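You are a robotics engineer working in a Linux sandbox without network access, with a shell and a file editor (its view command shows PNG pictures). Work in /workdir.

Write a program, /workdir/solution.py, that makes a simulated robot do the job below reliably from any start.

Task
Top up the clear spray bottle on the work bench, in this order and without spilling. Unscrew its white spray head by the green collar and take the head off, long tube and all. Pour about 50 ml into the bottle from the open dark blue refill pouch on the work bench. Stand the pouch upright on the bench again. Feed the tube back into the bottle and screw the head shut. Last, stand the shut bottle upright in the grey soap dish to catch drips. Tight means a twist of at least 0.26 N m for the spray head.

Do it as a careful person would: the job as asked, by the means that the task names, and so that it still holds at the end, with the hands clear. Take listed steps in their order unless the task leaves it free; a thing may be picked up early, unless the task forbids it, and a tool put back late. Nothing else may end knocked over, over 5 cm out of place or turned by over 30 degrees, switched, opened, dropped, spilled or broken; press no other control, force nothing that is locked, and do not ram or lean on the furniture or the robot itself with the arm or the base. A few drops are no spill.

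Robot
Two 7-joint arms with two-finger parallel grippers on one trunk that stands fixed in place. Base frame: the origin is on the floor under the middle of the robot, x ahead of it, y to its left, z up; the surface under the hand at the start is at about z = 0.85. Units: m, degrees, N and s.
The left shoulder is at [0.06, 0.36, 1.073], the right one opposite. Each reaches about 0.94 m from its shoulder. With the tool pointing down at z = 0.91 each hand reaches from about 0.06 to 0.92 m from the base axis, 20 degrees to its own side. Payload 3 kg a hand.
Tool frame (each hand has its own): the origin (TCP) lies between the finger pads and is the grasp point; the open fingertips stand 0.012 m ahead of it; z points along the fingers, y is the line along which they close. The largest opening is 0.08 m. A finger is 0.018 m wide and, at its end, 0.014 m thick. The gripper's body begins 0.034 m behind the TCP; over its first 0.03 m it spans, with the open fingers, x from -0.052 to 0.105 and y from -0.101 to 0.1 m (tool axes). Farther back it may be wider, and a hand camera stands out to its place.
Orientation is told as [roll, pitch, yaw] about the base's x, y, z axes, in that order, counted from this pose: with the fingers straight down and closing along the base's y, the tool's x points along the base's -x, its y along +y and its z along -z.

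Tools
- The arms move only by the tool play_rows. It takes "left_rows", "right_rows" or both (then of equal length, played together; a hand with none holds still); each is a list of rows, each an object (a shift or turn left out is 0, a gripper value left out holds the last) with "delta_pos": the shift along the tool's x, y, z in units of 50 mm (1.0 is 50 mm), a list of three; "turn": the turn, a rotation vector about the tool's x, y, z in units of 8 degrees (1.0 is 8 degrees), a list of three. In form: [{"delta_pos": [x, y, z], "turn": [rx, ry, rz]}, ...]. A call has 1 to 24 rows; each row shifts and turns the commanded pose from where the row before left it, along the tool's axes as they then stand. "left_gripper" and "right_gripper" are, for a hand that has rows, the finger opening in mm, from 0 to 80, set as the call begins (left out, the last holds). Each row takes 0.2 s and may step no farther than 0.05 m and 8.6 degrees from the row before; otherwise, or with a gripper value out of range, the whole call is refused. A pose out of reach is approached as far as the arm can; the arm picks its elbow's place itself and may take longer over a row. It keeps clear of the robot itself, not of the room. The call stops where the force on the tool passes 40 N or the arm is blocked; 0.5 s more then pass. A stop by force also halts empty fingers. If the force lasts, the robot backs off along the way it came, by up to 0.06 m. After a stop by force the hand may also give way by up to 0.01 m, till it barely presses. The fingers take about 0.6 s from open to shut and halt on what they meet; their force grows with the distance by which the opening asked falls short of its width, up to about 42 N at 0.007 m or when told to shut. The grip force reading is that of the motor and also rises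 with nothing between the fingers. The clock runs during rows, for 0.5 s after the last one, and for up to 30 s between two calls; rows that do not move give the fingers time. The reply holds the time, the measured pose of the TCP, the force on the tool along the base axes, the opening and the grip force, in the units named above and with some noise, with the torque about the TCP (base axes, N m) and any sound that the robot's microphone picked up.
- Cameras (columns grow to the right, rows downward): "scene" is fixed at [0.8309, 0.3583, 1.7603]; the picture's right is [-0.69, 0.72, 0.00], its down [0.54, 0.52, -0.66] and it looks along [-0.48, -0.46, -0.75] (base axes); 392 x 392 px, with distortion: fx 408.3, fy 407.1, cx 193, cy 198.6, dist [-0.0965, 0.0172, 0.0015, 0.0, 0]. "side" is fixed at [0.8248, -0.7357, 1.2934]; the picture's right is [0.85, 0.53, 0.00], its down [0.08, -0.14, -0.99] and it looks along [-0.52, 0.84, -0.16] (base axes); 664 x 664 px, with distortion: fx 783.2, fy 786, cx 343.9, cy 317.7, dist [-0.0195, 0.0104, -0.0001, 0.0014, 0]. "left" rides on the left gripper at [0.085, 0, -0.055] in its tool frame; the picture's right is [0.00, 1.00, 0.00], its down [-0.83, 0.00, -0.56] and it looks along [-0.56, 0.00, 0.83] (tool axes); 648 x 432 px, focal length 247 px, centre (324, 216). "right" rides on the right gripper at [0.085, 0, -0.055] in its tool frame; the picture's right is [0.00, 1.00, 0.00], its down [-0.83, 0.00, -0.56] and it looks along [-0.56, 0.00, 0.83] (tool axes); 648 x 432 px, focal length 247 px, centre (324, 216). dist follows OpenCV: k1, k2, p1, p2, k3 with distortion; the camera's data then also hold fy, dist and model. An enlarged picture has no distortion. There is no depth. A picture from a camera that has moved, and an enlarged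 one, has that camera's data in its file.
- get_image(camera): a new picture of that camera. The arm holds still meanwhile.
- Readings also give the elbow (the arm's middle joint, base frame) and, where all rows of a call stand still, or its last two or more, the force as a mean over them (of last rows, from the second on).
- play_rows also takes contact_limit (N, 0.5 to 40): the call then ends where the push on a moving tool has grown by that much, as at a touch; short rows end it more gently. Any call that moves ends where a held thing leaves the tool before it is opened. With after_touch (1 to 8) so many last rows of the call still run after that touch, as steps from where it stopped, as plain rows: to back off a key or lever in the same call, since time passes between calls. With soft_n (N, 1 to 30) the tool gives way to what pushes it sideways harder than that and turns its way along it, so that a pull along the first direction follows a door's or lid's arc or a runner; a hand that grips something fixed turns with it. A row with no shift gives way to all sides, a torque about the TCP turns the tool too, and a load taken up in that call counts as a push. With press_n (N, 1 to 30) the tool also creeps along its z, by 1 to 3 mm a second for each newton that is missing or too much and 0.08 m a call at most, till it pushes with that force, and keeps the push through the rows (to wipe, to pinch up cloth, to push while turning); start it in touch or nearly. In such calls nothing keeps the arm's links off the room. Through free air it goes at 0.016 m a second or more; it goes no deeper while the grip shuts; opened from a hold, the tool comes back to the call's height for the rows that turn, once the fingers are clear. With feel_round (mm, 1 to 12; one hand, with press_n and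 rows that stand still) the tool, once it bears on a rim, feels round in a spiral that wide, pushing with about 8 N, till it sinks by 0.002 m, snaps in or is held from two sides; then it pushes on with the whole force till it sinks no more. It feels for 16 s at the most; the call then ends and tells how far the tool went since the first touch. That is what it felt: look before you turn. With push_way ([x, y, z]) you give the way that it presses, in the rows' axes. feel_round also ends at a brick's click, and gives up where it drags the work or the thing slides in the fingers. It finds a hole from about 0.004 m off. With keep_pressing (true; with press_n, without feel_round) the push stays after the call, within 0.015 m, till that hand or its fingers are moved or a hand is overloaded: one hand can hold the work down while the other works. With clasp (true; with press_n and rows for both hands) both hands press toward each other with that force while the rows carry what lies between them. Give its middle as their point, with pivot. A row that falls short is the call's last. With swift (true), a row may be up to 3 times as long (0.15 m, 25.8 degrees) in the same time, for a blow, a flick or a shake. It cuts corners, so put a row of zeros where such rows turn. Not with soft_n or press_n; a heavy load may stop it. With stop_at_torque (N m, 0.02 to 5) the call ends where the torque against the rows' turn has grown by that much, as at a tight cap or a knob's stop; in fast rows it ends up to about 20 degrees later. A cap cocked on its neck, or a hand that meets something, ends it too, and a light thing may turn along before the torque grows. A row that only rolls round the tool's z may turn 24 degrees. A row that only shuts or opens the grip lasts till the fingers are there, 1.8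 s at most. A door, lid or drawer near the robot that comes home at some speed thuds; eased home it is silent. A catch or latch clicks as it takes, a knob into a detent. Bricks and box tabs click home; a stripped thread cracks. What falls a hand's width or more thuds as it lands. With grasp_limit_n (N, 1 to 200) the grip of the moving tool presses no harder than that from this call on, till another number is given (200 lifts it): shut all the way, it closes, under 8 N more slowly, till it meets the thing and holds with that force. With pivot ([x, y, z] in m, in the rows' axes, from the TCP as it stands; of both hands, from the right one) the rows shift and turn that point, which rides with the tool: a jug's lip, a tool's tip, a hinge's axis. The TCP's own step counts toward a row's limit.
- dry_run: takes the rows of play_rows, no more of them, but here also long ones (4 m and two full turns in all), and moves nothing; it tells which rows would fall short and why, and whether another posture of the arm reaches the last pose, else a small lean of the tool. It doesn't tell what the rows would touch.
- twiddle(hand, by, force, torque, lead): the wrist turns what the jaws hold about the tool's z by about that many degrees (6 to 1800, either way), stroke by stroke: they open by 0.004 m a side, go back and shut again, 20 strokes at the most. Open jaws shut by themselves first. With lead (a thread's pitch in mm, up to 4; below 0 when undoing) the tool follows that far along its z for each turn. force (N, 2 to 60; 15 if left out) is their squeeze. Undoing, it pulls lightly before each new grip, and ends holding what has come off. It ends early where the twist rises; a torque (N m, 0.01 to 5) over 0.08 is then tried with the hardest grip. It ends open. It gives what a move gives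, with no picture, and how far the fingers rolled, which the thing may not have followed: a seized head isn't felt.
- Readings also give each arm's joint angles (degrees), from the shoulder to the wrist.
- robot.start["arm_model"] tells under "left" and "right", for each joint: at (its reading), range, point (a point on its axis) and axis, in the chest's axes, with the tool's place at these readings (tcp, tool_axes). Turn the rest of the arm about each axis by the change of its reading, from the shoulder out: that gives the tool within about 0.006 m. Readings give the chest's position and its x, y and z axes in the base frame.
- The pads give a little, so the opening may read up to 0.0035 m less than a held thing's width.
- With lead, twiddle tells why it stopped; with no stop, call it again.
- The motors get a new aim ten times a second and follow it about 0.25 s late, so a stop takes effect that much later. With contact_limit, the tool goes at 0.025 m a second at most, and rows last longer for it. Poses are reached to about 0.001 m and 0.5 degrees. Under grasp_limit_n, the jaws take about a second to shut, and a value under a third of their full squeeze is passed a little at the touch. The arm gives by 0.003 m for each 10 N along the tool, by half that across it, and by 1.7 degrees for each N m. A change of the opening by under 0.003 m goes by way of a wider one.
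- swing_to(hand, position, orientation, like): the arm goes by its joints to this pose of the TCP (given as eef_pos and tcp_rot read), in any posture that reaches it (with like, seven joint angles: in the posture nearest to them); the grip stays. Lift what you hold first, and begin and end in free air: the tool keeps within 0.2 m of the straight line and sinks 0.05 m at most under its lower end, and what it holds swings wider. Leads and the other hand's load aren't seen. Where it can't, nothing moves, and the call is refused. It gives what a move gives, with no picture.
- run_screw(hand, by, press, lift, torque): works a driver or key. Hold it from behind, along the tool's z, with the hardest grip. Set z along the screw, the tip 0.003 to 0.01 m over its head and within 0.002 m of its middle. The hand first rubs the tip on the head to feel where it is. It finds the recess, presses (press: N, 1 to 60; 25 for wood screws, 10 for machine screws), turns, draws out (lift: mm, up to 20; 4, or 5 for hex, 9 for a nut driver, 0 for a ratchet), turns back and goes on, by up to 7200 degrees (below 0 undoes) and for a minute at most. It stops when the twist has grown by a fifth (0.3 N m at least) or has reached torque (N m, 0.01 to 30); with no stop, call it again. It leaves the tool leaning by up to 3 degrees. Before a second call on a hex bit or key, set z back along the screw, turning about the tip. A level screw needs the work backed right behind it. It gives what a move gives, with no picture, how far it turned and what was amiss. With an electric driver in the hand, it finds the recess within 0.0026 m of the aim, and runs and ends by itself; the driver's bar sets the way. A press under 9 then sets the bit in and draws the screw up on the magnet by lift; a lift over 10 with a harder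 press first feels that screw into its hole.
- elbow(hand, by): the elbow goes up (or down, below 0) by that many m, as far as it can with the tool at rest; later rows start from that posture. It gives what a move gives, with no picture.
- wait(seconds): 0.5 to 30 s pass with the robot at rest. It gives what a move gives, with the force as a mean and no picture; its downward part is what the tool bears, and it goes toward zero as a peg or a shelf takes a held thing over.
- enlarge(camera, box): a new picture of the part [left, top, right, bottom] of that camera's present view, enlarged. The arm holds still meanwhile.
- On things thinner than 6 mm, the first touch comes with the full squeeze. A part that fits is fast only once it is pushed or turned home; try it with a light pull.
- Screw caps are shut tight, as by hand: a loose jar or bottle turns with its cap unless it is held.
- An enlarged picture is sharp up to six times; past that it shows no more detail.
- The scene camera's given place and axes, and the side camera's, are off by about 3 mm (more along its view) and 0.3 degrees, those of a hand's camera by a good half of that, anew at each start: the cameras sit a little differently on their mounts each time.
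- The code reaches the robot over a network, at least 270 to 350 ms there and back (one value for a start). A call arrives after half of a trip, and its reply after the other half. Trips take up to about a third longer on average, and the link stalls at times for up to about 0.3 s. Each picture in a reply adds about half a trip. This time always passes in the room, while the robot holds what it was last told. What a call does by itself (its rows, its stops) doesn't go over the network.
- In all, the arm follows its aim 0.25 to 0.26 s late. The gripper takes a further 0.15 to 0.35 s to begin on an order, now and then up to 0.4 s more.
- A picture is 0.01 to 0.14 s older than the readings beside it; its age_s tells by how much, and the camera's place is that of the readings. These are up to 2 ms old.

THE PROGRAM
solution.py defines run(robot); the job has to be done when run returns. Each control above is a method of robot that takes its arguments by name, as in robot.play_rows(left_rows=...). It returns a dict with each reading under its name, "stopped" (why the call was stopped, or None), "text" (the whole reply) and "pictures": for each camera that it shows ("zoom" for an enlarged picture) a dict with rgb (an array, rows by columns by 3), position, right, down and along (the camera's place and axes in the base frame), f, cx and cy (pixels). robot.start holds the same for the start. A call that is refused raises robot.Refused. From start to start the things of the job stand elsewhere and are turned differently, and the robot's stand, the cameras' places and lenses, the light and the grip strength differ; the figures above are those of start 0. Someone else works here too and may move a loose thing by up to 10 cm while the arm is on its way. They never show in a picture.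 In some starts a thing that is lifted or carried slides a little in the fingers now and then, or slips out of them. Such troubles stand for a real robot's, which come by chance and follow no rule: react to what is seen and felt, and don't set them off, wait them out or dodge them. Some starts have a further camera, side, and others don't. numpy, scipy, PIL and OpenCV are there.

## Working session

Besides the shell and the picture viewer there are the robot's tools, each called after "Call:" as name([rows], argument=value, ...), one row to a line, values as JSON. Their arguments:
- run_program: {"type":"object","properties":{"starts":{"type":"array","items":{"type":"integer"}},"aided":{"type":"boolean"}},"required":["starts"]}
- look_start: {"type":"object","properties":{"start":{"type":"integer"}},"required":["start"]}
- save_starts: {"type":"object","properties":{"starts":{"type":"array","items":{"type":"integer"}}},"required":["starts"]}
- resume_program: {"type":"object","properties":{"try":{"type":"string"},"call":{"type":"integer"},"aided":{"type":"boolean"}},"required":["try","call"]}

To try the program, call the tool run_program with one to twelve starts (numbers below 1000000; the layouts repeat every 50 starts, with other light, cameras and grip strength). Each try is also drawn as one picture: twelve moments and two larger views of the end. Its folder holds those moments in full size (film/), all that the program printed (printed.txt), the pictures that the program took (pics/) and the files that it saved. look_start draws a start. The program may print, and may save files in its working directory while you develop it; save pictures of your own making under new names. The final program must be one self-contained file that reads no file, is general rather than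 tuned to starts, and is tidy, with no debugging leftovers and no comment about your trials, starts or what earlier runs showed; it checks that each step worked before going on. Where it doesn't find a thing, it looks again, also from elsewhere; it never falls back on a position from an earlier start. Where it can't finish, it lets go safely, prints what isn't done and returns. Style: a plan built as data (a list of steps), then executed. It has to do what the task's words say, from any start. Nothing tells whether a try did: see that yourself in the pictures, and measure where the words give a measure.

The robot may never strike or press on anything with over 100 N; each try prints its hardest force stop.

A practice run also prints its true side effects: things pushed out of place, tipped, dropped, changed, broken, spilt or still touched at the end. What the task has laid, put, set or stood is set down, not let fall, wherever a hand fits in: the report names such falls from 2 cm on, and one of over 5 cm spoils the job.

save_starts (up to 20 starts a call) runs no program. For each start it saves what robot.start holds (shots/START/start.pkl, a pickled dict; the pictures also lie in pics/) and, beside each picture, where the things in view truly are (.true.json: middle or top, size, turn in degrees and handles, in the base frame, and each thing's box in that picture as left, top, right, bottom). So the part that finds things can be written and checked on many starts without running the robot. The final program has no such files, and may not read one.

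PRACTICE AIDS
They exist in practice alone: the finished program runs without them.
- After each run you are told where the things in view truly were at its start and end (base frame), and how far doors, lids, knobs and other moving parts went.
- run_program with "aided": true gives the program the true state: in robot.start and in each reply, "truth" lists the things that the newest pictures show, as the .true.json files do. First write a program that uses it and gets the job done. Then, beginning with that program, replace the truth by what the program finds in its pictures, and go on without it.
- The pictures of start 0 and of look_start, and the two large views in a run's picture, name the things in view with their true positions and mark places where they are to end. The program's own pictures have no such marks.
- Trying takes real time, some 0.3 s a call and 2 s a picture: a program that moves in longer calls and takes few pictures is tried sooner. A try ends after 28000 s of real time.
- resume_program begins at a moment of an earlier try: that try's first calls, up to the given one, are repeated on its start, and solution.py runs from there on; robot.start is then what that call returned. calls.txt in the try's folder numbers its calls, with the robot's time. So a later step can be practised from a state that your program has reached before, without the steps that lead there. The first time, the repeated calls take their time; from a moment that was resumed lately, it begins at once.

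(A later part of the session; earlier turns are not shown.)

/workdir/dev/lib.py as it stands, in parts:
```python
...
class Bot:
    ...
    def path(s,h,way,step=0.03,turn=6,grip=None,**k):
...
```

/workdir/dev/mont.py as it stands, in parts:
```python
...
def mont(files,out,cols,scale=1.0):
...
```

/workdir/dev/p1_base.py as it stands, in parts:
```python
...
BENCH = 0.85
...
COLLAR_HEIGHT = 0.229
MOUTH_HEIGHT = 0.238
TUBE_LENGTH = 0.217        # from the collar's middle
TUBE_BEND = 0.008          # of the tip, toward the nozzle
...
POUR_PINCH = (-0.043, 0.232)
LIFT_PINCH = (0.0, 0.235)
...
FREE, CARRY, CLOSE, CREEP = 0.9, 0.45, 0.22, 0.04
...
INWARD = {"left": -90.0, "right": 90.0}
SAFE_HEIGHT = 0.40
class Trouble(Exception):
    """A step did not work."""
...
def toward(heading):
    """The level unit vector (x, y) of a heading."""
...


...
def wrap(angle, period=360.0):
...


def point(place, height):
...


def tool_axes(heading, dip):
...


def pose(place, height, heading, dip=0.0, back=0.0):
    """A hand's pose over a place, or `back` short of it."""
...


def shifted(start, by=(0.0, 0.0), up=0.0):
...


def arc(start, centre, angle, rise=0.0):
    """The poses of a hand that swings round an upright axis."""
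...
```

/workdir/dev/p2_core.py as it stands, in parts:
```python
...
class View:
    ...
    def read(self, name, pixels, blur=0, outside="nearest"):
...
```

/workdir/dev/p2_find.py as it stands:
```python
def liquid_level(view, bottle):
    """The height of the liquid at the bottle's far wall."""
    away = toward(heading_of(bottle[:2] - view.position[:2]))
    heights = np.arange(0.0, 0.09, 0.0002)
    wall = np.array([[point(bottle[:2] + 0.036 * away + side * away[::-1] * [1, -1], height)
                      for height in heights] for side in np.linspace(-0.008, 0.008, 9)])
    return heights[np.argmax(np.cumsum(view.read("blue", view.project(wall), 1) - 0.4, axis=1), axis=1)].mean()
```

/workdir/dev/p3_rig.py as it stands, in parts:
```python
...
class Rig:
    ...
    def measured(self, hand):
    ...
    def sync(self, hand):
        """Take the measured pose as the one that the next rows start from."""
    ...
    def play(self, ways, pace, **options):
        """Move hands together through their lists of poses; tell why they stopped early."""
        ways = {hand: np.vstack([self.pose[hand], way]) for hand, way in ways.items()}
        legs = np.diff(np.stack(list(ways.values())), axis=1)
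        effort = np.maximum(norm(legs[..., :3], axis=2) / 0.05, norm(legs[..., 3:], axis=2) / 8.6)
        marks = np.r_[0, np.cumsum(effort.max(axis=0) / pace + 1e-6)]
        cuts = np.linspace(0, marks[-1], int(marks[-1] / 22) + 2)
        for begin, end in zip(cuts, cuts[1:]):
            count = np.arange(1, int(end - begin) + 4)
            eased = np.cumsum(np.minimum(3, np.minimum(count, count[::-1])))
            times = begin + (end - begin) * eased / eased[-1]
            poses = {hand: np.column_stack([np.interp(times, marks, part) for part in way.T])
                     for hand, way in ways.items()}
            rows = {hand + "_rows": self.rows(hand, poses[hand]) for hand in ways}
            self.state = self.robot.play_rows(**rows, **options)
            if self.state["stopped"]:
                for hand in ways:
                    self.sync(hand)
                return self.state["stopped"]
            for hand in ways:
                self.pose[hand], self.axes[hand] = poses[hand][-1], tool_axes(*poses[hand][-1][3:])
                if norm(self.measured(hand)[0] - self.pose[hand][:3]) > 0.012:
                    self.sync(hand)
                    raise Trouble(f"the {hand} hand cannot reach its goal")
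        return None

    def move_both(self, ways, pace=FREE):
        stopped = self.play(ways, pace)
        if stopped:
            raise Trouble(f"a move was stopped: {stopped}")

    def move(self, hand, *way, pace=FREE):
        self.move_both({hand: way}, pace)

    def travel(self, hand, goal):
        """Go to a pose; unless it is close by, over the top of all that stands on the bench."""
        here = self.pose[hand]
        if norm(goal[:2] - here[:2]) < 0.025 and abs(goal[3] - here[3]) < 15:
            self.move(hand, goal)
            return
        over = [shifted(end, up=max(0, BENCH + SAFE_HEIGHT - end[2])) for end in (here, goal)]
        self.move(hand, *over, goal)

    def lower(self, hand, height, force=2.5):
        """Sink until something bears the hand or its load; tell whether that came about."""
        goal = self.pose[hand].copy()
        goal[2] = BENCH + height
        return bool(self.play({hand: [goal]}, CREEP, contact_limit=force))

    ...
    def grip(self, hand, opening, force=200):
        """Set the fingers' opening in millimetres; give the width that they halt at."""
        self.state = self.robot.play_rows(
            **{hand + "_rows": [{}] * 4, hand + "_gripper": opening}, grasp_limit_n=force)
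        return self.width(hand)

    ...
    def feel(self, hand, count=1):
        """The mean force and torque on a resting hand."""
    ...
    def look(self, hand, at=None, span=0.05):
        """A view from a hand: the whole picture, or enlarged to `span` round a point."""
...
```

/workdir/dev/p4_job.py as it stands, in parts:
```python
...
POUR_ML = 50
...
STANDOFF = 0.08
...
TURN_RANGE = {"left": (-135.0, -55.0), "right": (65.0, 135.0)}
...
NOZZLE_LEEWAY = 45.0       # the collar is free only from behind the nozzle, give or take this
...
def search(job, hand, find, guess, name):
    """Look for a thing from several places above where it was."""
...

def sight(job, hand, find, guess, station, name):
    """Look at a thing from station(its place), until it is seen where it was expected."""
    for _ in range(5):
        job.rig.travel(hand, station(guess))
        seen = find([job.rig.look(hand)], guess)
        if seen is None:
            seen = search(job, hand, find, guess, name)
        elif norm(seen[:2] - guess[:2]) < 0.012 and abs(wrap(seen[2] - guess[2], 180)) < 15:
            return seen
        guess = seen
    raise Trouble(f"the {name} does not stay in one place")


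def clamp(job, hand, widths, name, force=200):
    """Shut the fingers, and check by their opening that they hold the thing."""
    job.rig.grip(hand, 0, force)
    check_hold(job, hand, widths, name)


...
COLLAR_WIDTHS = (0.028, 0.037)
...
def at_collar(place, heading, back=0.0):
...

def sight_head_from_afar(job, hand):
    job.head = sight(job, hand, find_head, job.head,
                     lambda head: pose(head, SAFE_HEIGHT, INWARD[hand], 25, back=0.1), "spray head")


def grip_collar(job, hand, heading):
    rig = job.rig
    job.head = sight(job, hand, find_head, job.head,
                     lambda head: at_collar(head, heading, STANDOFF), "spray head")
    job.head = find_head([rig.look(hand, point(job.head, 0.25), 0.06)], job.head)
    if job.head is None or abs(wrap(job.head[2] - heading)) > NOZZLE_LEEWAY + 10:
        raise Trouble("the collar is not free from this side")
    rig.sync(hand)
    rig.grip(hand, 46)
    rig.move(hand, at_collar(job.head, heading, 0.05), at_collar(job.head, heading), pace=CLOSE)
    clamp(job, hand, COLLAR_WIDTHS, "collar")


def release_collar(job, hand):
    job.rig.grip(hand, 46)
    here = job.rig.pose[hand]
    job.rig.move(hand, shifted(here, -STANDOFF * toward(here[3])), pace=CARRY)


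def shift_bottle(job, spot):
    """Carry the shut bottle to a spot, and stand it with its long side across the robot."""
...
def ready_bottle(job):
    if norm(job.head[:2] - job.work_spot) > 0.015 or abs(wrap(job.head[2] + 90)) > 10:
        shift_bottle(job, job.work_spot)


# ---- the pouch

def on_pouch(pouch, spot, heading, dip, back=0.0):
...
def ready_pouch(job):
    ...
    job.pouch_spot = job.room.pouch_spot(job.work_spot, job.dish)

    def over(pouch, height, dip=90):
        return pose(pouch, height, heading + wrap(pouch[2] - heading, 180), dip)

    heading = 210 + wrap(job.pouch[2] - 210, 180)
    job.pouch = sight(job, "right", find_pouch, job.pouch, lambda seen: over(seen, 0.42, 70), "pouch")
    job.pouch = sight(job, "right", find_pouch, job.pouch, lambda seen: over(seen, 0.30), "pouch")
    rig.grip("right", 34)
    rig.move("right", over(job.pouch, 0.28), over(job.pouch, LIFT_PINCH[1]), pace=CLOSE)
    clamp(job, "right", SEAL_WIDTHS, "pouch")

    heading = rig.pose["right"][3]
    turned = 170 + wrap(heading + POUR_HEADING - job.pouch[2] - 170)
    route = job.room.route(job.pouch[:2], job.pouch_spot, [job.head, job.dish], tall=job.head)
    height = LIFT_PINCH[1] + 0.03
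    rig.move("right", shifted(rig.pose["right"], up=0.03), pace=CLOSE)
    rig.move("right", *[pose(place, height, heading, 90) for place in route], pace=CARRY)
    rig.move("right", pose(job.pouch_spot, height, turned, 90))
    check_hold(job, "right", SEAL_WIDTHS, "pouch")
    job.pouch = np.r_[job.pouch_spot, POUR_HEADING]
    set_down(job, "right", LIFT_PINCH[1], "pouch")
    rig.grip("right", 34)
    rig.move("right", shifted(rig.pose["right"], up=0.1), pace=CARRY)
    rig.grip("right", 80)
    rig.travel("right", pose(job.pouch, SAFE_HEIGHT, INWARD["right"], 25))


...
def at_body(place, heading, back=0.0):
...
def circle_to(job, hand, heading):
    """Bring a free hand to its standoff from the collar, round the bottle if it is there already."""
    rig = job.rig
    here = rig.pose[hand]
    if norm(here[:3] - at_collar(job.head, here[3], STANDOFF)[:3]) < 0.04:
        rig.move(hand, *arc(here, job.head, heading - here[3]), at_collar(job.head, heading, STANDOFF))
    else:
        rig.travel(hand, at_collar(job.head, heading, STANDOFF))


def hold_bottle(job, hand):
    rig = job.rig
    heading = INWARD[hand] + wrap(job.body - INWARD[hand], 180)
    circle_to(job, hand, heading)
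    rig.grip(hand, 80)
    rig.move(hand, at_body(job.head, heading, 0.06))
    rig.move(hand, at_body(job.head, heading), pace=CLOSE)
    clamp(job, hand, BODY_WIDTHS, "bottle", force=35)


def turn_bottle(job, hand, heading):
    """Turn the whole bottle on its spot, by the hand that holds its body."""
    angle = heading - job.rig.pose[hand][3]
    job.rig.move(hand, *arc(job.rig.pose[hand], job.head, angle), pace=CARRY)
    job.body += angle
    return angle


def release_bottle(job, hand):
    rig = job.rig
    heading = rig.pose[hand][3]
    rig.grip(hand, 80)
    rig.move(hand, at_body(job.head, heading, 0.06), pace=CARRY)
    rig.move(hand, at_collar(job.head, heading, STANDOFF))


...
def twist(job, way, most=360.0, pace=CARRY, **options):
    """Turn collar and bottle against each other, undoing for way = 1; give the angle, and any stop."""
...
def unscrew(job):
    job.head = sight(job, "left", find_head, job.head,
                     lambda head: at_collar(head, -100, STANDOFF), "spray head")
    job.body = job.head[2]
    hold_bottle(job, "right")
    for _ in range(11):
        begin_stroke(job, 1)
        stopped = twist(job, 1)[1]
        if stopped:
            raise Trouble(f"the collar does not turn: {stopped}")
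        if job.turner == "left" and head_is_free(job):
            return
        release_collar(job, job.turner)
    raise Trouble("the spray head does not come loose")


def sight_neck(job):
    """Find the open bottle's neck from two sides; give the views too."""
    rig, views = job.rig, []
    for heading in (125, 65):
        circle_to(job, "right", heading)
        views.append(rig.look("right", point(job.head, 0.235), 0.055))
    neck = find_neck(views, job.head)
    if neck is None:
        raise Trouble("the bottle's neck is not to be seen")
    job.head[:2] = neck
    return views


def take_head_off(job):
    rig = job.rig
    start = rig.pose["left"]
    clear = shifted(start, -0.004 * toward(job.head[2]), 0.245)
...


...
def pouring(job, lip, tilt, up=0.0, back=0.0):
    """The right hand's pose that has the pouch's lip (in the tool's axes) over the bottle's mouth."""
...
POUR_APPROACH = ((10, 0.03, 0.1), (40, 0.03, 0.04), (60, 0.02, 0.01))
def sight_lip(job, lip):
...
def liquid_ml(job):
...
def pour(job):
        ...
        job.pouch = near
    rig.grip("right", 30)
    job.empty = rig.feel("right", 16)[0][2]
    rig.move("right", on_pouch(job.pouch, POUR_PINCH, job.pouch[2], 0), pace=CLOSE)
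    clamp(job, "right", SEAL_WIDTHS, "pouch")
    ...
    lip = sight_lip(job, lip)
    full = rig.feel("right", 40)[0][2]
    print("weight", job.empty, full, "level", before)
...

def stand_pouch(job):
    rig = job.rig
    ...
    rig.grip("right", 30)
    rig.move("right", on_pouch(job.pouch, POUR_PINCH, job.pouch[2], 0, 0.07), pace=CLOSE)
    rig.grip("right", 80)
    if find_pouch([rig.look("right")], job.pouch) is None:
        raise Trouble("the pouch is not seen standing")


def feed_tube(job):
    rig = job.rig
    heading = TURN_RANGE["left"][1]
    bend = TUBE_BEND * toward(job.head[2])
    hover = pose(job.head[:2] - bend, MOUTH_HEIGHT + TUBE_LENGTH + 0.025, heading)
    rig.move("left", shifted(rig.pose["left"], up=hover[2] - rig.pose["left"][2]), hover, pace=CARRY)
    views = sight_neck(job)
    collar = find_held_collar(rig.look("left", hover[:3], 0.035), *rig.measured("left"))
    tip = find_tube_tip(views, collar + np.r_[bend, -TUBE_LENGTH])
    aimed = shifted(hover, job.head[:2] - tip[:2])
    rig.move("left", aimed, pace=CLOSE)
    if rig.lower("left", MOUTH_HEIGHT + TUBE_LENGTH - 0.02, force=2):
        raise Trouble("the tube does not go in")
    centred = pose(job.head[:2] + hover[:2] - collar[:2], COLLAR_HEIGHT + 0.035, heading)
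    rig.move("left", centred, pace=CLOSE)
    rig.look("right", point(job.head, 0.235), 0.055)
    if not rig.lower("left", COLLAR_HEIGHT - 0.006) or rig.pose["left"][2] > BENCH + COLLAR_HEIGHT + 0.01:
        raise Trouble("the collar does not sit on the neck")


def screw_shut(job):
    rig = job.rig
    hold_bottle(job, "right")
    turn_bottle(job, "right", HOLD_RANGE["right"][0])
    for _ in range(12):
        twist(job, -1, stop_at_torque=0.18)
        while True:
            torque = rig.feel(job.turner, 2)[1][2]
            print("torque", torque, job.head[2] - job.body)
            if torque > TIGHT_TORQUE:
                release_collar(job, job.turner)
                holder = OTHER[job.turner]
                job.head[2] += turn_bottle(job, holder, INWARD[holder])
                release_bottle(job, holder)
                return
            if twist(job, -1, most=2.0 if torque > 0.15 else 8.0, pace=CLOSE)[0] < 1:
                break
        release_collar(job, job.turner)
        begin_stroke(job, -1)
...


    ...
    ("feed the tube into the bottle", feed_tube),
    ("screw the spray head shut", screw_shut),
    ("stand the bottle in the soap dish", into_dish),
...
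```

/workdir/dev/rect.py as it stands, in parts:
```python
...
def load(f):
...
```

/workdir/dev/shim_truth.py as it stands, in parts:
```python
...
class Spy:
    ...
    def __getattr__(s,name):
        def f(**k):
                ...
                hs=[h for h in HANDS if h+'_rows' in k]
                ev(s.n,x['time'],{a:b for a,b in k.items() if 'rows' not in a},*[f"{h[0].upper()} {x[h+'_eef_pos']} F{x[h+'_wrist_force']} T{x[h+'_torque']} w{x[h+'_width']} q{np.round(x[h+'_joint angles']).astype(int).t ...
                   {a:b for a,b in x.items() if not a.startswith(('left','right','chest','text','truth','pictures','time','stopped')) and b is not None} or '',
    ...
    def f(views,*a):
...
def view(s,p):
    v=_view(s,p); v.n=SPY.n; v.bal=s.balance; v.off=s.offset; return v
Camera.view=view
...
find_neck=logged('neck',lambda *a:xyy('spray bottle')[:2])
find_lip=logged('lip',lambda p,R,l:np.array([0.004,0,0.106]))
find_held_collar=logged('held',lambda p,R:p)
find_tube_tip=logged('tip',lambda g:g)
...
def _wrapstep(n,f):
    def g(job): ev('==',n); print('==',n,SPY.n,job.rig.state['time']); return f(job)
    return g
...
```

```bash
cd /workdir; ls -l --time-style=full-iso runs/014_start1 runs/014_start1/pics | awk '{print $7,$9}' | sed -n '1,12p;60,62p;180,184p'; ls runs/014_start1/pics/*.png | wc -l; head -c 600 runs/014_start1/calls.txt; python3 - <<'EOF'
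import pickle
L=pickle.load(open('runs/014_start1/log.pkl','rb'))
print([(l['name'],l['pics']) for l in L])
EOF
```

```text
 
 
00:00:00.000000000 calls.txt
14:50:36.656528965 events.txt
14:52:17.121041294 film
00:00:00.000000000 film.png
14:50:11.081035977 log.pkl
14:50:30.347459342 pics
14:50:36.656528965 printed.txt
14:27:49.628819411 solution.py
 
 
00:00:00.000000000 151_zoom.json
00:00:00.000000000 151_zoom.png
00:00:00.000000000 170_zoom.json
00:00:00.000000000 342_zoom.json
00:00:00.000000000 342_zoom.png
00:00:00.000000000 344_zoom.json
00:00:00.000000000 344_zoom.png
00:00:00.000000000 346_zoom.json
106
1 2.4 s play_rows
2 2.8 s get_image
3 3.3 s get_image
4 6.6 s play_rows
5 7.0 s get_image
6 7.5 s get_image
7 10.0 s play_rows
8 10.4 s get_image
9 12.4 s play_rows
10 12.7 s get_image
11 15.7 s play_rows
12 18.2 s play_rows
13 20.2 s play_rows
14 22.1 s play_rows
15 25.5 s play_rows
16 28.4 s play_rows
17 32.9 s play_rows
18 34.9 s play_rows
19 37.2 s play_rows
20 39.6 s play_rows
21 43.5 s play_rows
22 47.4 s play_rows
23 51.4 s play_rows
24 51.8 s get_image
25 52.2 s dry_run
26 52.6 s dry_run
27 53.0 s dry_run
28 53.4 s dry_run
29 53.8 s dry_run
30 54.2 s dry_run
31 57.1 s play_rows
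32 57.5[('head', [2, 3, 5, 6]), ('pouch', [2, 3, 5, 6]), ('dish', [2, 3, 5, 6]), ('pouch', [8]), ('pouch', [10]), ('head', [24]), ('head', [32]), ('head', [33]), ('head', [43]), ('head', [52]), ('head', [53]), ('head', [75]), ('head', [76]), ('head', [86]), ('head', [87]), ('head', [106]), ('head', [107]), ('head', [120]), ('head', [121]), ('neck', [137, 139]), ('pouch', [141]), ('pouch', [143]), ('level', [164]), ('lip', [168, 169]), ('lip', [211, 212]), ('level', [214]), ('lip', [216, 217]), ('level', [219]), ('lip', [221, 222]), ('level', [224]), ('lip', [226, 227]), ('level', [229]), ('lip', [231, 232]), ('level', [234]), ('lip', [236, 237]), ('level', [239]), ('lip', [241, 242]), ('level', [244]), ('lip', [246, 247]), ('level', [249]), ('lip', [251, 252]), ('level', [254]), ('lip', [256, 257]), ('level', [259]), ('lip', [261, 262]), ('level', [264]), ('lip', [266, 267]), ('level', [269]), ('lip', [271, 272]), ('level', [274]), ('lip', [276, 277]), ('level', [279]), ('lip', [281, 282]), ('level', [284]), ('lip', [286, 287]), ('level', [289]), ('lip', [291, 292]), ('level', [294]), ('lip', [296, 297]), ('level', [299]), ('lip', [301, 302]), ('level', [304]), ('lip', [306, 307]), ('level', [309]), ('lip', [311, 312]), ('level', [314]), ('lip', [316, 317]), ('level', [319]), ('lip', [321, 322]), ('level', [324]), ('level', [366]), ('pouch', [374]), ('neck', [378, 380]), ('held', [381]), ('tip', [378, 380])]
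```

```bash
cd /workdir; for d in runs/*; do echo $d $(stat -c %y $d/solution.py | cut -c12-19) $(stat -c %y $d/printed.txt | cut -c12-19) $(stat -c %y $d/film | cut -c12-19) $(tail -n1 $d/calls.txt) pics $(ls $d/pics/*.png | wc -l); done; P=runs/014_start1/pics; python3 dev/mont.py tmp/m.png 4 0.6 $P/002*.png $P/003*.png $P/005*.png $P/006*.png $P/008*.png $P/010*.png $P/024*.png $P/033*.png $P/137*.png $P/139*.png $P/141*.png $P/143*.png $P/164*.png $P/168*.png $P/169*.png $P/321*.png $P/322*.png $P/324*.png $P/366*.png $P/378*.png $P/380*.png $P/381*.png $P/386*.png $P/087*.png
```

```text
runs/003_start0 12:58:35 12:58:37 12:58:44 pics 4
runs/004_start0 12:59:25 13:01:01 13:01:09 23 111.0 s wait pics 11
runs/005_start34 13:02:10 13:02:50 13:03:15 23 44.0 s enlarge pics 12
runs/006_start34 13:04:31 13:06:31 13:06:53 58 115.8 s get_image pics 7
runs/007_start34 13:07:39 13:08:12 13:08:28 22 55.0 s play_rows pics 6
runs/008_start34 13:09:59 13:15:17 13:15:43 142 342.7 s wait pics 4
runs/009_start34 13:18:05 13:21:47 13:22:09 94 191.0 s get_image pics 7
runs/010_start34 13:23:22 13:30:59 13:31:26 222 374.6 s enlarge pics 27
runs/011_start30 13:32:30 13:45:07 13:45:28 76 607.7 s play_rows pics 4
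runs/012_start34 13:46:19 13:57:31 13:58:13 235 394.4 s wait pics 41
runs/013_start34 13:58:51 14:10:52 14:11:33 321 568.0 s play_rows pics 5
runs/014_start1 14:27:49 14:50:36 14:52:17 387 719.9 s play_rows pics 106tail: cannot open 'runs/003_start0/calls.txt' for reading: No such file or directory
[ WARN:0@0.036] global loadsave.cpp:275 findDecoder imread_('runs/014_start1/pics/005*.png'): can't open/read file: check file path/integrity
[ WARN:0@0.047] global loadsave.cpp:275 findDecoder imread_('runs/014_start1/pics/008*.png'): can't open/read file: check file path/integrity
[ WARN:0@0.047] global loadsave.cpp:275 findDecoder imread_('runs/014_start1/pics/010*.png'): can't open/read file: check file path/integrity
[ WARN:0@0.047] global loadsave.cpp:275 findDecoder imread_('runs/014_start1/pics/024*.png'): can't open/read file: check file path/integrity
[ WARN:0@0.047] global loadsave.cpp:275 findDecoder imread_('runs/014_start1/pics/033*.png'): can't open/read file: check file path/integrity
[ WARN:0@0.047] global loadsave.cpp:275 findDecoder imread_('runs/014_start1/pics/137*.png'): can't open/read file: check file path/integrity
[ WARN:0@0.047] global loadsave.cpp:275 findDecoder imread_('runs/014_start1/pics/139*.png'): can't open/read file: check file path/integrity
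[ WARN:0@0.047] global loadsave.cpp:275 findDecoder imread_('runs/014_start1/pics/141*.png'): can't open/read file: check file path/integrity
[ WARN:0@0.047] global loadsave.cpp:275 findDecoder imread_('runs/014_start1/pics/143*.png'): can't open/read file: check file path/integrity
[ WARN:0@0.047] global loadsave.cpp:275 findDecoder imread_('runs/014_start1/pics/164*.png'): can't open/read file: check file path/integrity
[ WARN:0@0.047] global loadsave.cpp:275 findDecoder imread_('runs/014_start1/pics/168*.png'): can't open/read file: check file path/integrity
[ WARN:0@0.047] global loadsave.cpp:275 findDecoder imread_('runs/014_start1/pics/169*.png'): can't open/read file: check file path/integrity
[ WARN:0@0.056] global loadsave.cpp:275 findDecoder imread_('runs/014_start1/pics/322*.png'): can't open/read file: check file path/integrity
[ WARN:0@0.056] global loadsave.cpp:275 findDecoder imread_('runs/014_start1/pics/324*.png'): can't open/read file: check file path/integrity
[ WARN:0@0.056] global loadsave.cpp:275 findDecoder imread_('runs/014_start1/pics/366*.png'): can't open/read file: check file path/integrity
[ WARN:0@0.056] global loadsave.cpp:275 findDecoder imread_('runs/014_start1/pics/378*.png'): can't open/read file: check file path/integrity
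[ WARN:0@0.056] global loadsave.cpp:275 findDecoder imread_('runs/014_start1/pics/380*.png'): can't open/read file: check file path/integrity
[ WARN:0@0.056] global loadsave.cpp:275 findDecoder imread_('runs/014_start1/pics/381*.png'): can't open/read file: check file path/integrity
[ WARN:0@0.056] global loadsave.cpp:275 findDecoder imread_('runs/014_start1/pics/386*.png'): can't open/read file: check file path/integrity
[ WARN:0@0.056] global loadsave.cpp:275 findDecoder imread_('runs/014_start1/pics/087*.png'): can't open/read file: check file path/integrity
Traceback (most recent call last):
  File "/workdir/dev/mont.py", line 13, in <module>
    mont(sys.argv[4:],sys.argv[1],int(sys.argv[2]),float(sys.argv[3]))
    ~~~~^^^^^^^^^^^^^^^^^^^^^^^^^^^^^^^^^^^^^^^^^^^^^^^^^^^^^^^^^^^^^^
  File "/workdir/dev/mont.py", line 4, in mont
    ims=[cv2.resize(i,None,fx=scale,fy=scale,interpolation=cv2.INTER_AREA if scale<1 else cv2.INTER_CUBIC) for i in ims]
         ~~~~~~~~~~^^^^^^^^^^^^^^^^^^^^^^^^^^^^^^^^^^^^^^^^^^^^^^^^^^^^^^^^^^^^^^^^^^^^^^^^^^^^^^^^^^^^^^^
cv2.error: OpenCV(4.12.0) /io/opencv/modules/imgproc/src/resize.cpp:4208: error: (-215:Assertion failed) !ssize.empty() in function 'resize'
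```

View /workdir/tmp/m.png

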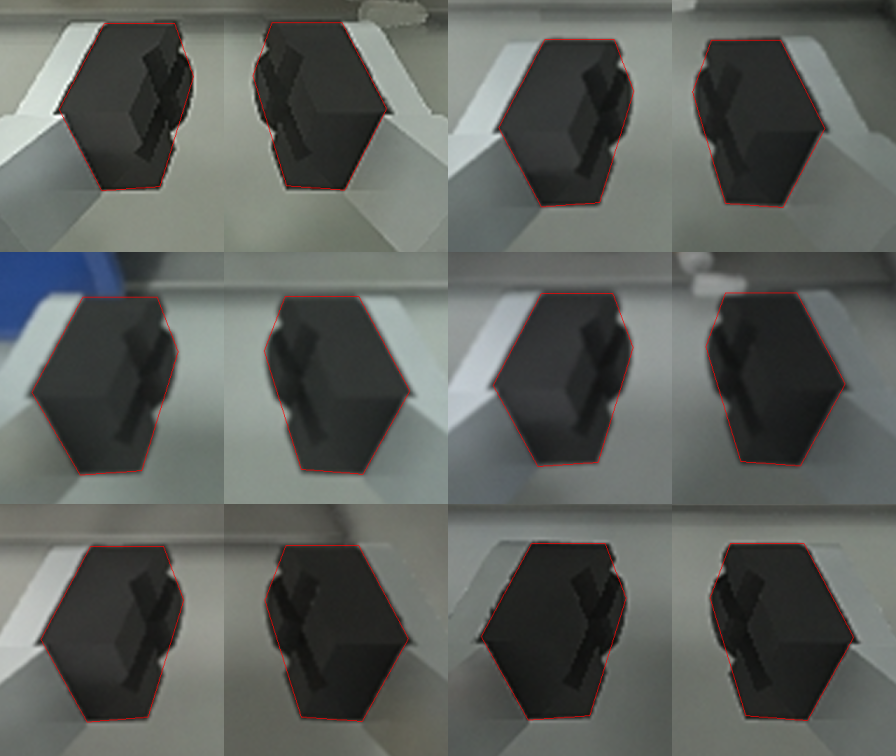

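```bash
cd /workdir; ls runs/014_start1/pics/*.png | xargs -n1 basename | tr '\n' ' '
```

```text
000_left.png 000_right.png 000_scene.png 000_side.png 002_left.png 003_right.png 006_left.png 007_right.png 009_right.png 012_right.png 031_left.png 040_left.png 041_zoom.png 055_left.png 067_left.png 068_zoom.png 096_right.png 097_zoom.png 110_right.png 111_zoom.png 134_left.png 135_zoom.png 150_left.png 151_zoom.png 170_zoom.png 172_zoom.png 174_right.png 177_right.png 199_zoom.png 204_zoom.png 205_zoom.png 250_zoom.png 251_zoom.png 253_zoom.png 255_zoom.png 257_zoom.png 259_zoom.png 261_zoom.png 262_zoom.png 264_zoom.png 266_zoom.png 267_zoom.png 270_zoom.png 272_zoom.png 273_zoom.png 275_zoom.png 277_zoom.png 278_zoom.png 280_zoom.png 282_zoom.png 283_zoom.png 286_zoom.png 288_zoom.png 289_zoom.png 291_zoom.png 293_zoom.png 294_zoom.png 296_zoom.png 298_zoom.png 299_zoom.png 302_zoom.png 304_zoom.png 305_zoom.png 307_zoom.png 309_zoom.png 310_zoom.png 312_zoom.png 314_zoom.png 315_zoom.png 317_zoom.png 320_zoom.png 321_zoom.png 323_zoom.png 325_zoom.png 326_zoom.png 328_zoom.png 330_zoom.png 331_zoom.png 333_zoom.png 336_zoom.png 337_zoom.png 339_zoom.png 341_zoom.png 342_zoom.png 344_zoom.png 346_zoom.png 347_zoom.png 349_zoom.png 351_zoom.png 352_zoom.png 355_zoom.png 357_zoom.png 358_zoom.png 360_zoom.png 362_zoom.png 363_zoom.png 365_zoom.png 367_zoom.png 368_zoom.png 370_zoom.png 414_zoom.png 423_right.png 427_zoom.png 429_zoom.png 430_zoom.png 436_zoom.png 
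```

```bash
cd /workdir; cat > dev/pm.sh <<'EOF'
#!/bin/bash
# pm.sh run cols scale k1 k2 ... : montage of the k-th pictures (0-based) of a run
r=$(ls -d /workdir/runs/$1*); c=$2; s=$3; shift 3
F=($(ls $r/pics/*.png | grep -v '/000_' | sort -V)); L=()
for k in "$@"; do L+=(${F[$k]}); done
python3 /workdir/dev/mont.py /workdir/tmp/m.png $c $s "${L[@]}"
EOF
chmod +x dev/pm.sh; python3 - <<'EOF'
import pickle
L=pickle.load(open('runs/014_start1/log.pkl','rb'))
ns=sorted({n for l in L for n in l['pics']})
for l in L: l['pics']=[ns.index(n) for n in l['pics']]
pickle.dump(L,open('tmp/log014.pkl','wb'))
EOF
dev/pm.sh 014 4 0.6 0 1 2 3 4 5 6 8 20 21 22 23 24 25 26 93 94 95 96 98 99 100 101 15
```

```text
(no output)
```

View /workdir/tmp/m.png

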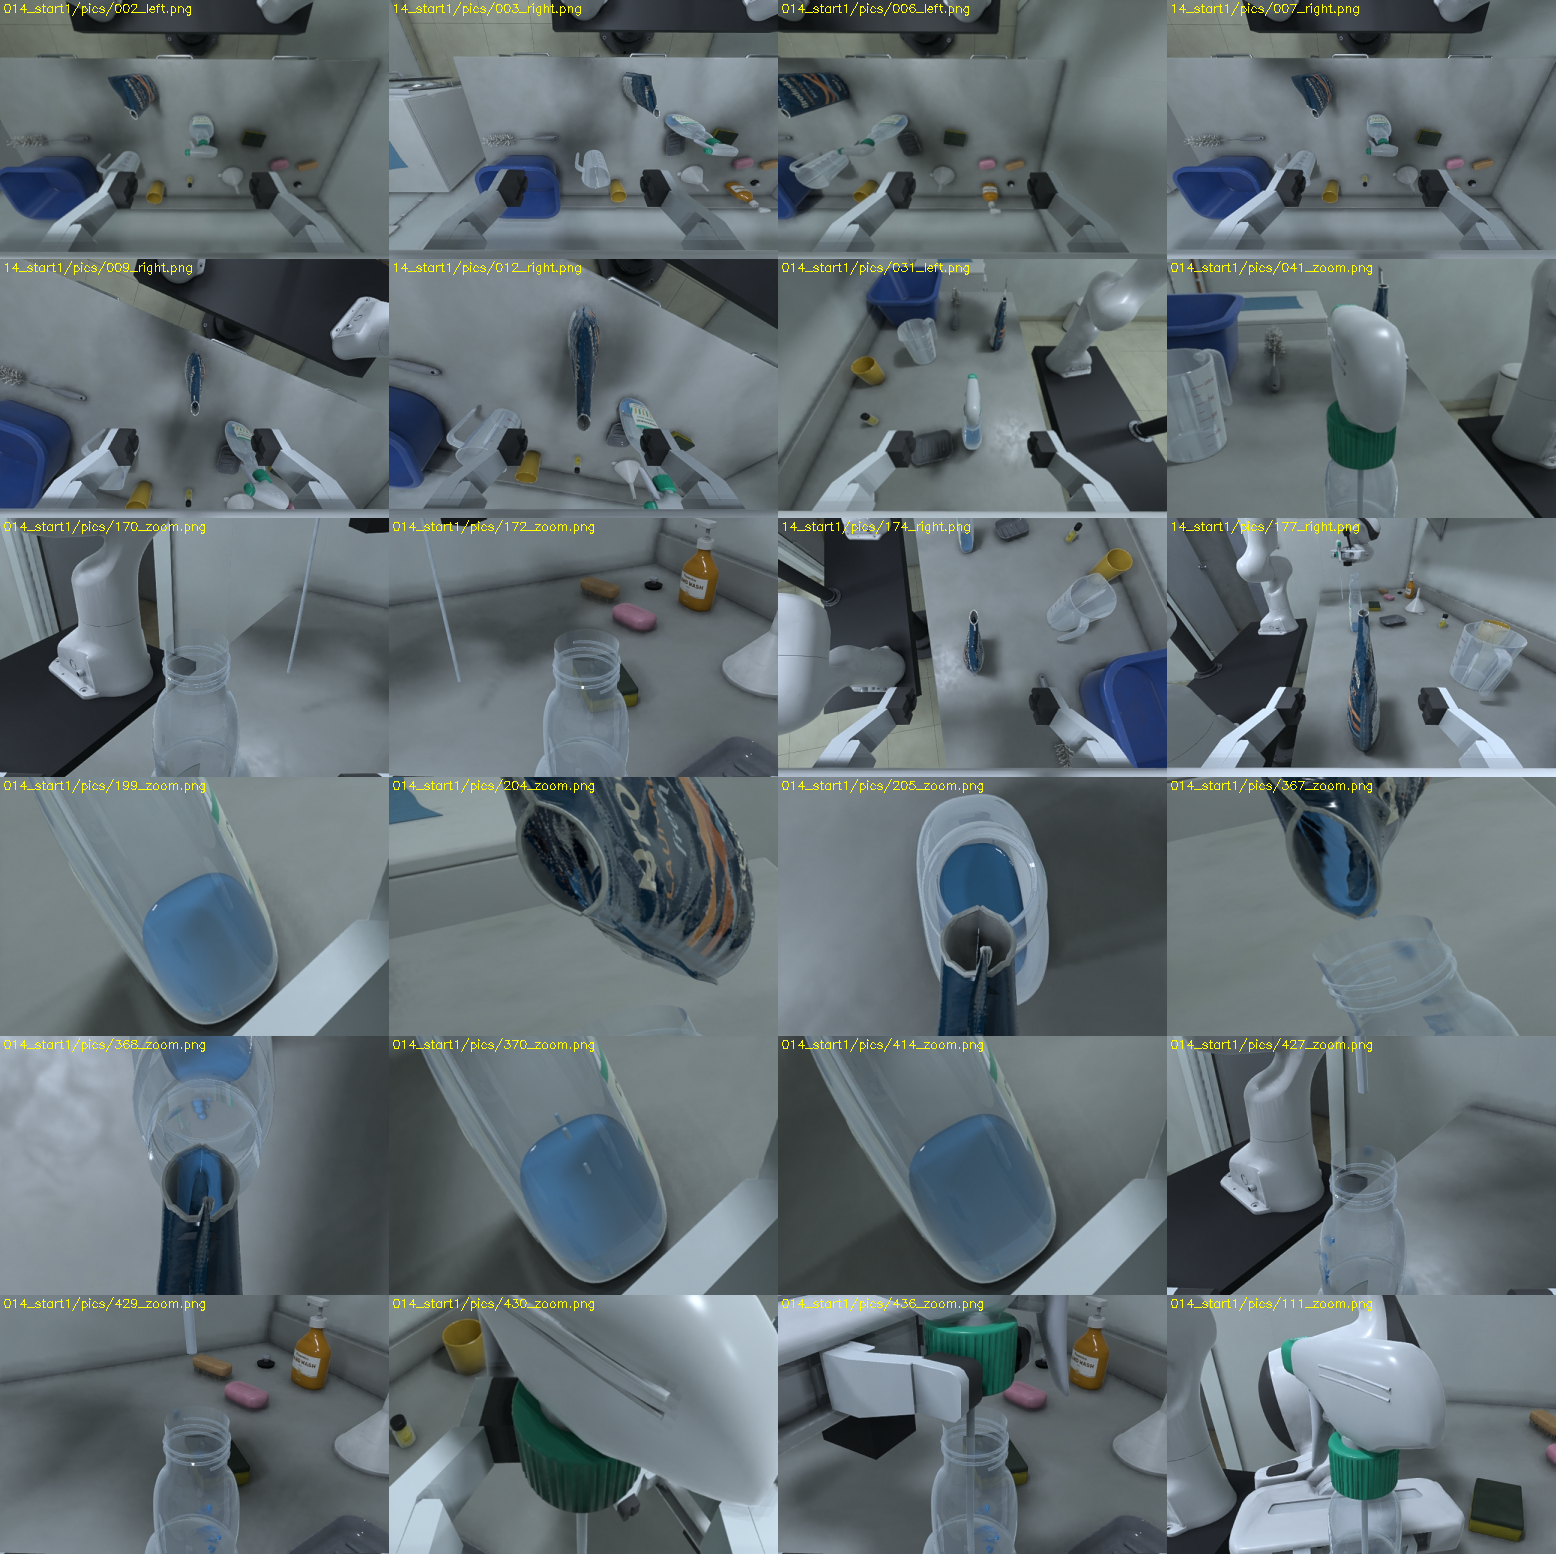

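```bash
cd /workdir; cat > dev/ed.py <<'EOF'
def sub(f,a,b,n=1):
    s=open(f).read(); assert s.count(a)>=1,('missing',a[:60]); assert n==0 or s.count(a)==n,('count',s.count(a),a[:60]); open(f,'w').write(s.replace(a,b))
def span(f,a,z,b):
    """replace from the start of a up to (not incl.) z"""
    s=open(f).read(); i=s.index(a); j=s.index(z,i+1) if z else len(s); open(f,'w').write(s[:i]+b+s[j:])
EOF
python3 - <<'EOF'
import sys; sys.path.insert(0,'dev')
from ed import *
R='dev/p3_rig.py'; J='dev/p4_job.py'; S='dev/shim_truth.py'
span(R,"            for hand in ways:\n                self.pose[hand], self.axes[hand] = poses","    def lower",'''            for hand in ways:
                self.arrive(hand, poses[hand][-1])
        return None

    def arrive(self, hand, goal):
        """Note that a hand is at its goal; when it is unloaded, learn from how it misses it."""
        position, axes = self.measured(hand)
        if norm(position - goal[:3]) > 0.012:
            self.sync(hand)
            raise Trouble(f"the {hand} hand cannot reach its goal")
        share = 0.2 if norm(self.state[hand + "_wrist_force"]) < 2 else 0.0
        self.pose[hand] = goal + np.r_[share * (position - goal[:3]), 0, 0]
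        self.axes[hand] = Rotation.from_matrix([tool_axes(*goal[3:]), axes]).mean([1 - share, share]).as_matrix()

    def move_both(self, ways, pace=FREE, **options):
        stopped = self.play(ways, pace, **options)
        if stopped:
            raise Trouble(f"a move was stopped: {stopped}")

    def move(self, hand, *way, pace=FREE, opening=None):
        self.move_both({hand: way}, pace, **({} if opening is None else {hand + "_gripper": opening}))

    def travel(self, hand, goal):
        """Go to a pose; unless it is close by, over the top of all that stands on the bench."""
        here = self.pose[hand]
        if norm(goal[:2] - here[:2]) > 0.025 or abs(goal[3] - here[3]) > 15:
            over = [shifted(end, up=max(0, BENCH + SAFE_HEIGHT - end[2])) for end in (here, goal)]
            self.move(hand, *over, goal)
        elif norm(goal[:3] - here[:3]) > 0.003 or norm(goal[3:] - here[3:]) > 1:
            self.move(hand, goal)

''')
sub(R,'[{}] * 4','[{}] * 2')
span(J,"def sight(job","def clamp",'''def sight(job, hand, find, guess, station, name, close_up=None):
    """Look at a thing from station(its place), until it is seen where it was expected.

    With `close_up`, the picture is enlarged round that height.
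    """
    for _ in range(5):
        job.rig.travel(hand, station(guess))
        seen = find([job.rig.look(hand, close_up and point(guess, close_up), 0.07)], guess)
        if seen is None:
            seen = search(job, hand, find, guess, name)
        elif norm(seen[:2] - guess[:2]) < 0.012 and abs(wrap(seen[2] - guess[2], 180)) < 15:
            return seen
        guess = seen
    raise Trouble(f"the {name} does not stay in one place")


''')
span(J,"def sight_head_from_afar","def release_collar",'''def sight_head_from_afar(job, hand):
    def station(head):
        aside = (0.1 if head[0] < 0.44 else -0.1, 0)
        return shifted(pose(head, SAFE_HEIGHT, INWARD[hand], 25, back=0.1), aside)

    job.head = sight(job, hand, find_head, job.head, station, "spray head")


def sight_head(job, hand, heading):
    job.head = sight(job, hand, find_head, job.head,
                     lambda head: at_collar(head, heading, STANDOFF), "spray head", close_up=0.25)


def grip_collar(job, hand, heading):
    sight_head(job, hand, heading)
    if abs(wrap(job.head[2] - heading)) > NOZZLE_LEEWAY + 10:
        raise Trouble("the collar is not free from this side")
    job.rig.move(hand, at_collar(job.head, heading, 0.05), at_collar(job.head, heading), pace=CLOSE, opening=46)
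    clamp(job, hand, COLLAR_WIDTHS, "collar")


''')
sub(J,'''    job.head = sight(job, "left", find_head, job.head,
                     lambda head: at_collar(head, -100, STANDOFF), "spray head")
''','''    sight_head(job, "left", -130)
''')
sub(J,'''        shift_bottle(job, job.work_spot)
''','''        shift_bottle(job, job.work_spot)
    else:
        sight_head_from_afar(job, "left")
''')
sub(J,'''    rig.grip("right", 34)
    rig.move("right", over(job.pouch, 0.28), over(job.pouch, LIFT_PINCH[1]), pace=CLOSE)''','''    rig.move("right", over(job.pouch, 0.28), over(job.pouch, LIFT_PINCH[1]), pace=CLOSE, opening=34)''')
sub(J,'''    rig.move("right", shifted(rig.pose["right"], up=0.1), pace=CARRY)
    rig.grip("right", 80)
''','''    rig.move("right", shifted(rig.pose["right"], up=0.06), pace=CARRY, opening=80)
''')
sub(J,'''    if norm(here[:3] - at_collar(job.head, here[3], STANDOFF)[:3]) < 0.04:
''','''    if abs(heading - here[3]) > 1 and norm(here[:3] - at_collar(job.head, here[3], STANDOFF)[:3]) < 0.04:
''')
sub(J,'''    rig.grip(hand, 80)
    rig.move(hand, at_body(job.head, heading, 0.06))
''','''    rig.move(hand, at_body(job.head, heading, 0.06), opening=80)
''')
sub(J,'''    rig.move(hand, at_body(job.head, heading, 0.06), pace=CARRY)
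    rig.move(hand, at_collar(job.head, heading, STANDOFF))
''','''    rig.move(hand, at_body(job.head, heading, 0.06), at_collar(job.head, heading, STANDOFF), pace=CARRY)
''')
sub(J,'''    job.rig.move(hand, *arc(job.rig.pose[hand], job.head, angle), pace=CARRY)
''','''    if abs(angle) < 1:
        return 0.0
    job.rig.move(hand, *arc(job.rig.pose[hand], job.head, angle), pace=CARRY)
''')
span(J,"def sight_neck","def take_head_off",'''def sight_neck(job, *headings):
    """Find the open bottle's neck from close by; give the views."""
    rig, views = job.rig, []
    for heading in headings:
        station = pose(job.head, 0.26, heading, 10, back=STANDOFF)
        if norm(rig.pose["right"][:2] - station[:2]) < 0.1:
            rig.move("right", *arc(rig.pose["right"], job.head, heading - rig.pose["right"][3]), station)
        else:
            rig.travel("right", station)
        views.append(rig.look("right", point(job.head, 0.235), 0.055))
    neck = find_neck(views, job.head)
    if neck is None:
        raise Trouble("the bottle's neck is not to be seen")
    job.head[:2] = neck
    return views


''')
sub(J,"    sight_neck(job)\n\n","    sight_neck(job, 120, 60)\n\n")
sub(J,'''    rig.grip("right", 30)
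    job.empty = rig.feel("right", 16)[0][2]
    rig.move("right", on_pouch(job.pouch, POUR_PINCH, job.pouch[2], 0), pace=CLOSE)''','''    rig.move("right", on_pouch(job.pouch, POUR_PINCH, job.pouch[2], 0), pace=CLOSE, opening=30)''')
span(J,'    full = rig.feel("right", 40)','def stand_pouch','''    full = rig.feel("right", 30)[0][2]
    print("weight", full, "level", before)
    tilt, poured = 80.0, 0.0
    rig.move("right", pouring(job, lip, tilt - 6), pace=CLOSE)
    while tilt < 110 and poured < POUR_ML - 2:
        lip = sight_lip(job, lip)
        rig.move("right", *[pouring(job, lip, tilt - less) for less in (6, 0, 0.5, 0, 0.5, 0, 6)], pace=0.1)
        rig.feel("right")
        sip = liquid_ml(job) - before - poured
        poured += sip
        print(round(tilt, 1), round(poured, 1), end="; ")
        tilt += np.clip((min(10, POUR_ML - poured) - 0.6 * sip) / 4.4, -1, 2)
    job.lip = lip
    rig.move("right", pouring(job, lip, 70), pouring(job, lip, *POUR_APPROACH[-1]), pace=CLOSE)
    print("by weight", (rig.feel("right", 30)[0][2] - full) / 0.00981, "by level", liquid_ml(job) - before)


''')
sub(J,'''    rig.move("right", on_pouch(job.pouch, POUR_PINCH, job.pouch[2], 0, 0.07), pace=CLOSE)
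    rig.grip("right", 80)
''','''    rig.move("right", on_pouch(job.pouch, POUR_PINCH, job.pouch[2], 0, 0.07), pace=CLOSE, opening=80)
''')
span(J,"def feed_tube","def screw_shut",'''def feed_tube(job):
    rig = job.rig
    heading = TURN_RANGE["left"][1]
    bend = TUBE_BEND * toward(job.head[2])
    hover = pose(job.head[:2] - bend, MOUTH_HEIGHT + TUBE_LENGTH + 0.02, heading)
    rig.move("left", shifted(rig.pose["left"], up=hover[2] - rig.pose["left"][2]), hover, pace=CARRY)
    views = sight_neck(job, 120, 60)
    tip = find_tube_tip(views, hover[:3] + np.r_[bend, -TUBE_LENGTH])
    aimed = shifted(hover, job.head[:2] - tip[:2], -0.01)
    if rig.play({"left": [aimed, shifted(aimed, up=-0.025)]}, 2 * CREEP, contact_limit=2):
        raise Trouble("the tube does not go in")
    rig.move("left", pose(job.head, COLLAR_HEIGHT + 0.035, heading), pace=CLOSE)


def seat_collar(job):
    rig = job.rig
    views = sight_neck(job, 60, 120)
    tool = rig.measured("left")[0]
    collar = find_held_collar(views, tool)
    centre = job.head[:2] + tool[:2] - collar[:2]
    tries = [(0, 0)] + [(radius, angle) for radius in (0.0016, 0.003) for angle in range(0, 360, 60)]
    for radius, angle in tries:
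        above = pose(centre + radius * toward(angle), COLLAR_HEIGHT + 0.025, rig.pose["left"][3])
        rig.move("left", shifted(rig.pose["left"], up=above[2] - rig.pose["left"][2]), above, pace=2 * CREEP)
        if not rig.lower("left", COLLAR_HEIGHT - 0.008):
            break
        print("seat", radius, angle, rig.pose["left"][2] - BENCH - COLLAR_HEIGHT)
        if rig.pose["left"][2] < BENCH + COLLAR_HEIGHT + 0.008:
            return
    raise Trouble("the collar does not sit on the neck")


''')
sub(J,'''    ("screw the spray head shut"''','''    ("seat the collar on the neck", seat_collar),
    ("screw the spray head shut"''')
sub(J,'print("torque", torque, job.head[2] - job.body)','print("T", round(torque, 2), round(job.head[2] - job.body), end="; ")')
sub(J,'''            if twist(job, -1, most=2.0 if torque > 0.15 else 8.0, pace=CLOSE)[0] < 1:
                break
''','''            if rig.pose[job.turner][3] < TURN_RANGE[job.turner][0] + 1:
                break
            twist(job, -1, most=2.0 if torque > 0.15 else 8.0, pace=CLOSE)
''')
sub(S,"v.n=SPY.n;","v.n=PIC[0]; PIC[0]+=1;")
sub(S,"lambda p,R:p)","lambda p:np.r_[TR['spray head']['centre'][:2],p[2]])")
sub(S,"w{x[h+'_width']} q","w{x[h+'_width']} g{x[h+'_grip_force']} q")
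sub(S,"print('==',n,SPY.n,job.rig.state['time'])","print('=',f.__name__,SPY.n,round(job.rig.state['time']),end=' ')")
EOF
cp tmp/log014.pkl runs/014_start1/log.pkl
cat dev/p1_base.py dev/p2_core.py dev/p2_find.py dev/p3_rig.py dev/p4_job.py dev/shim_truth.py > solution.py; python3 -m py_compile solution.py; python3 -m pyflakes solution.py
```

```text
python3.13: No module named pyflakes
```

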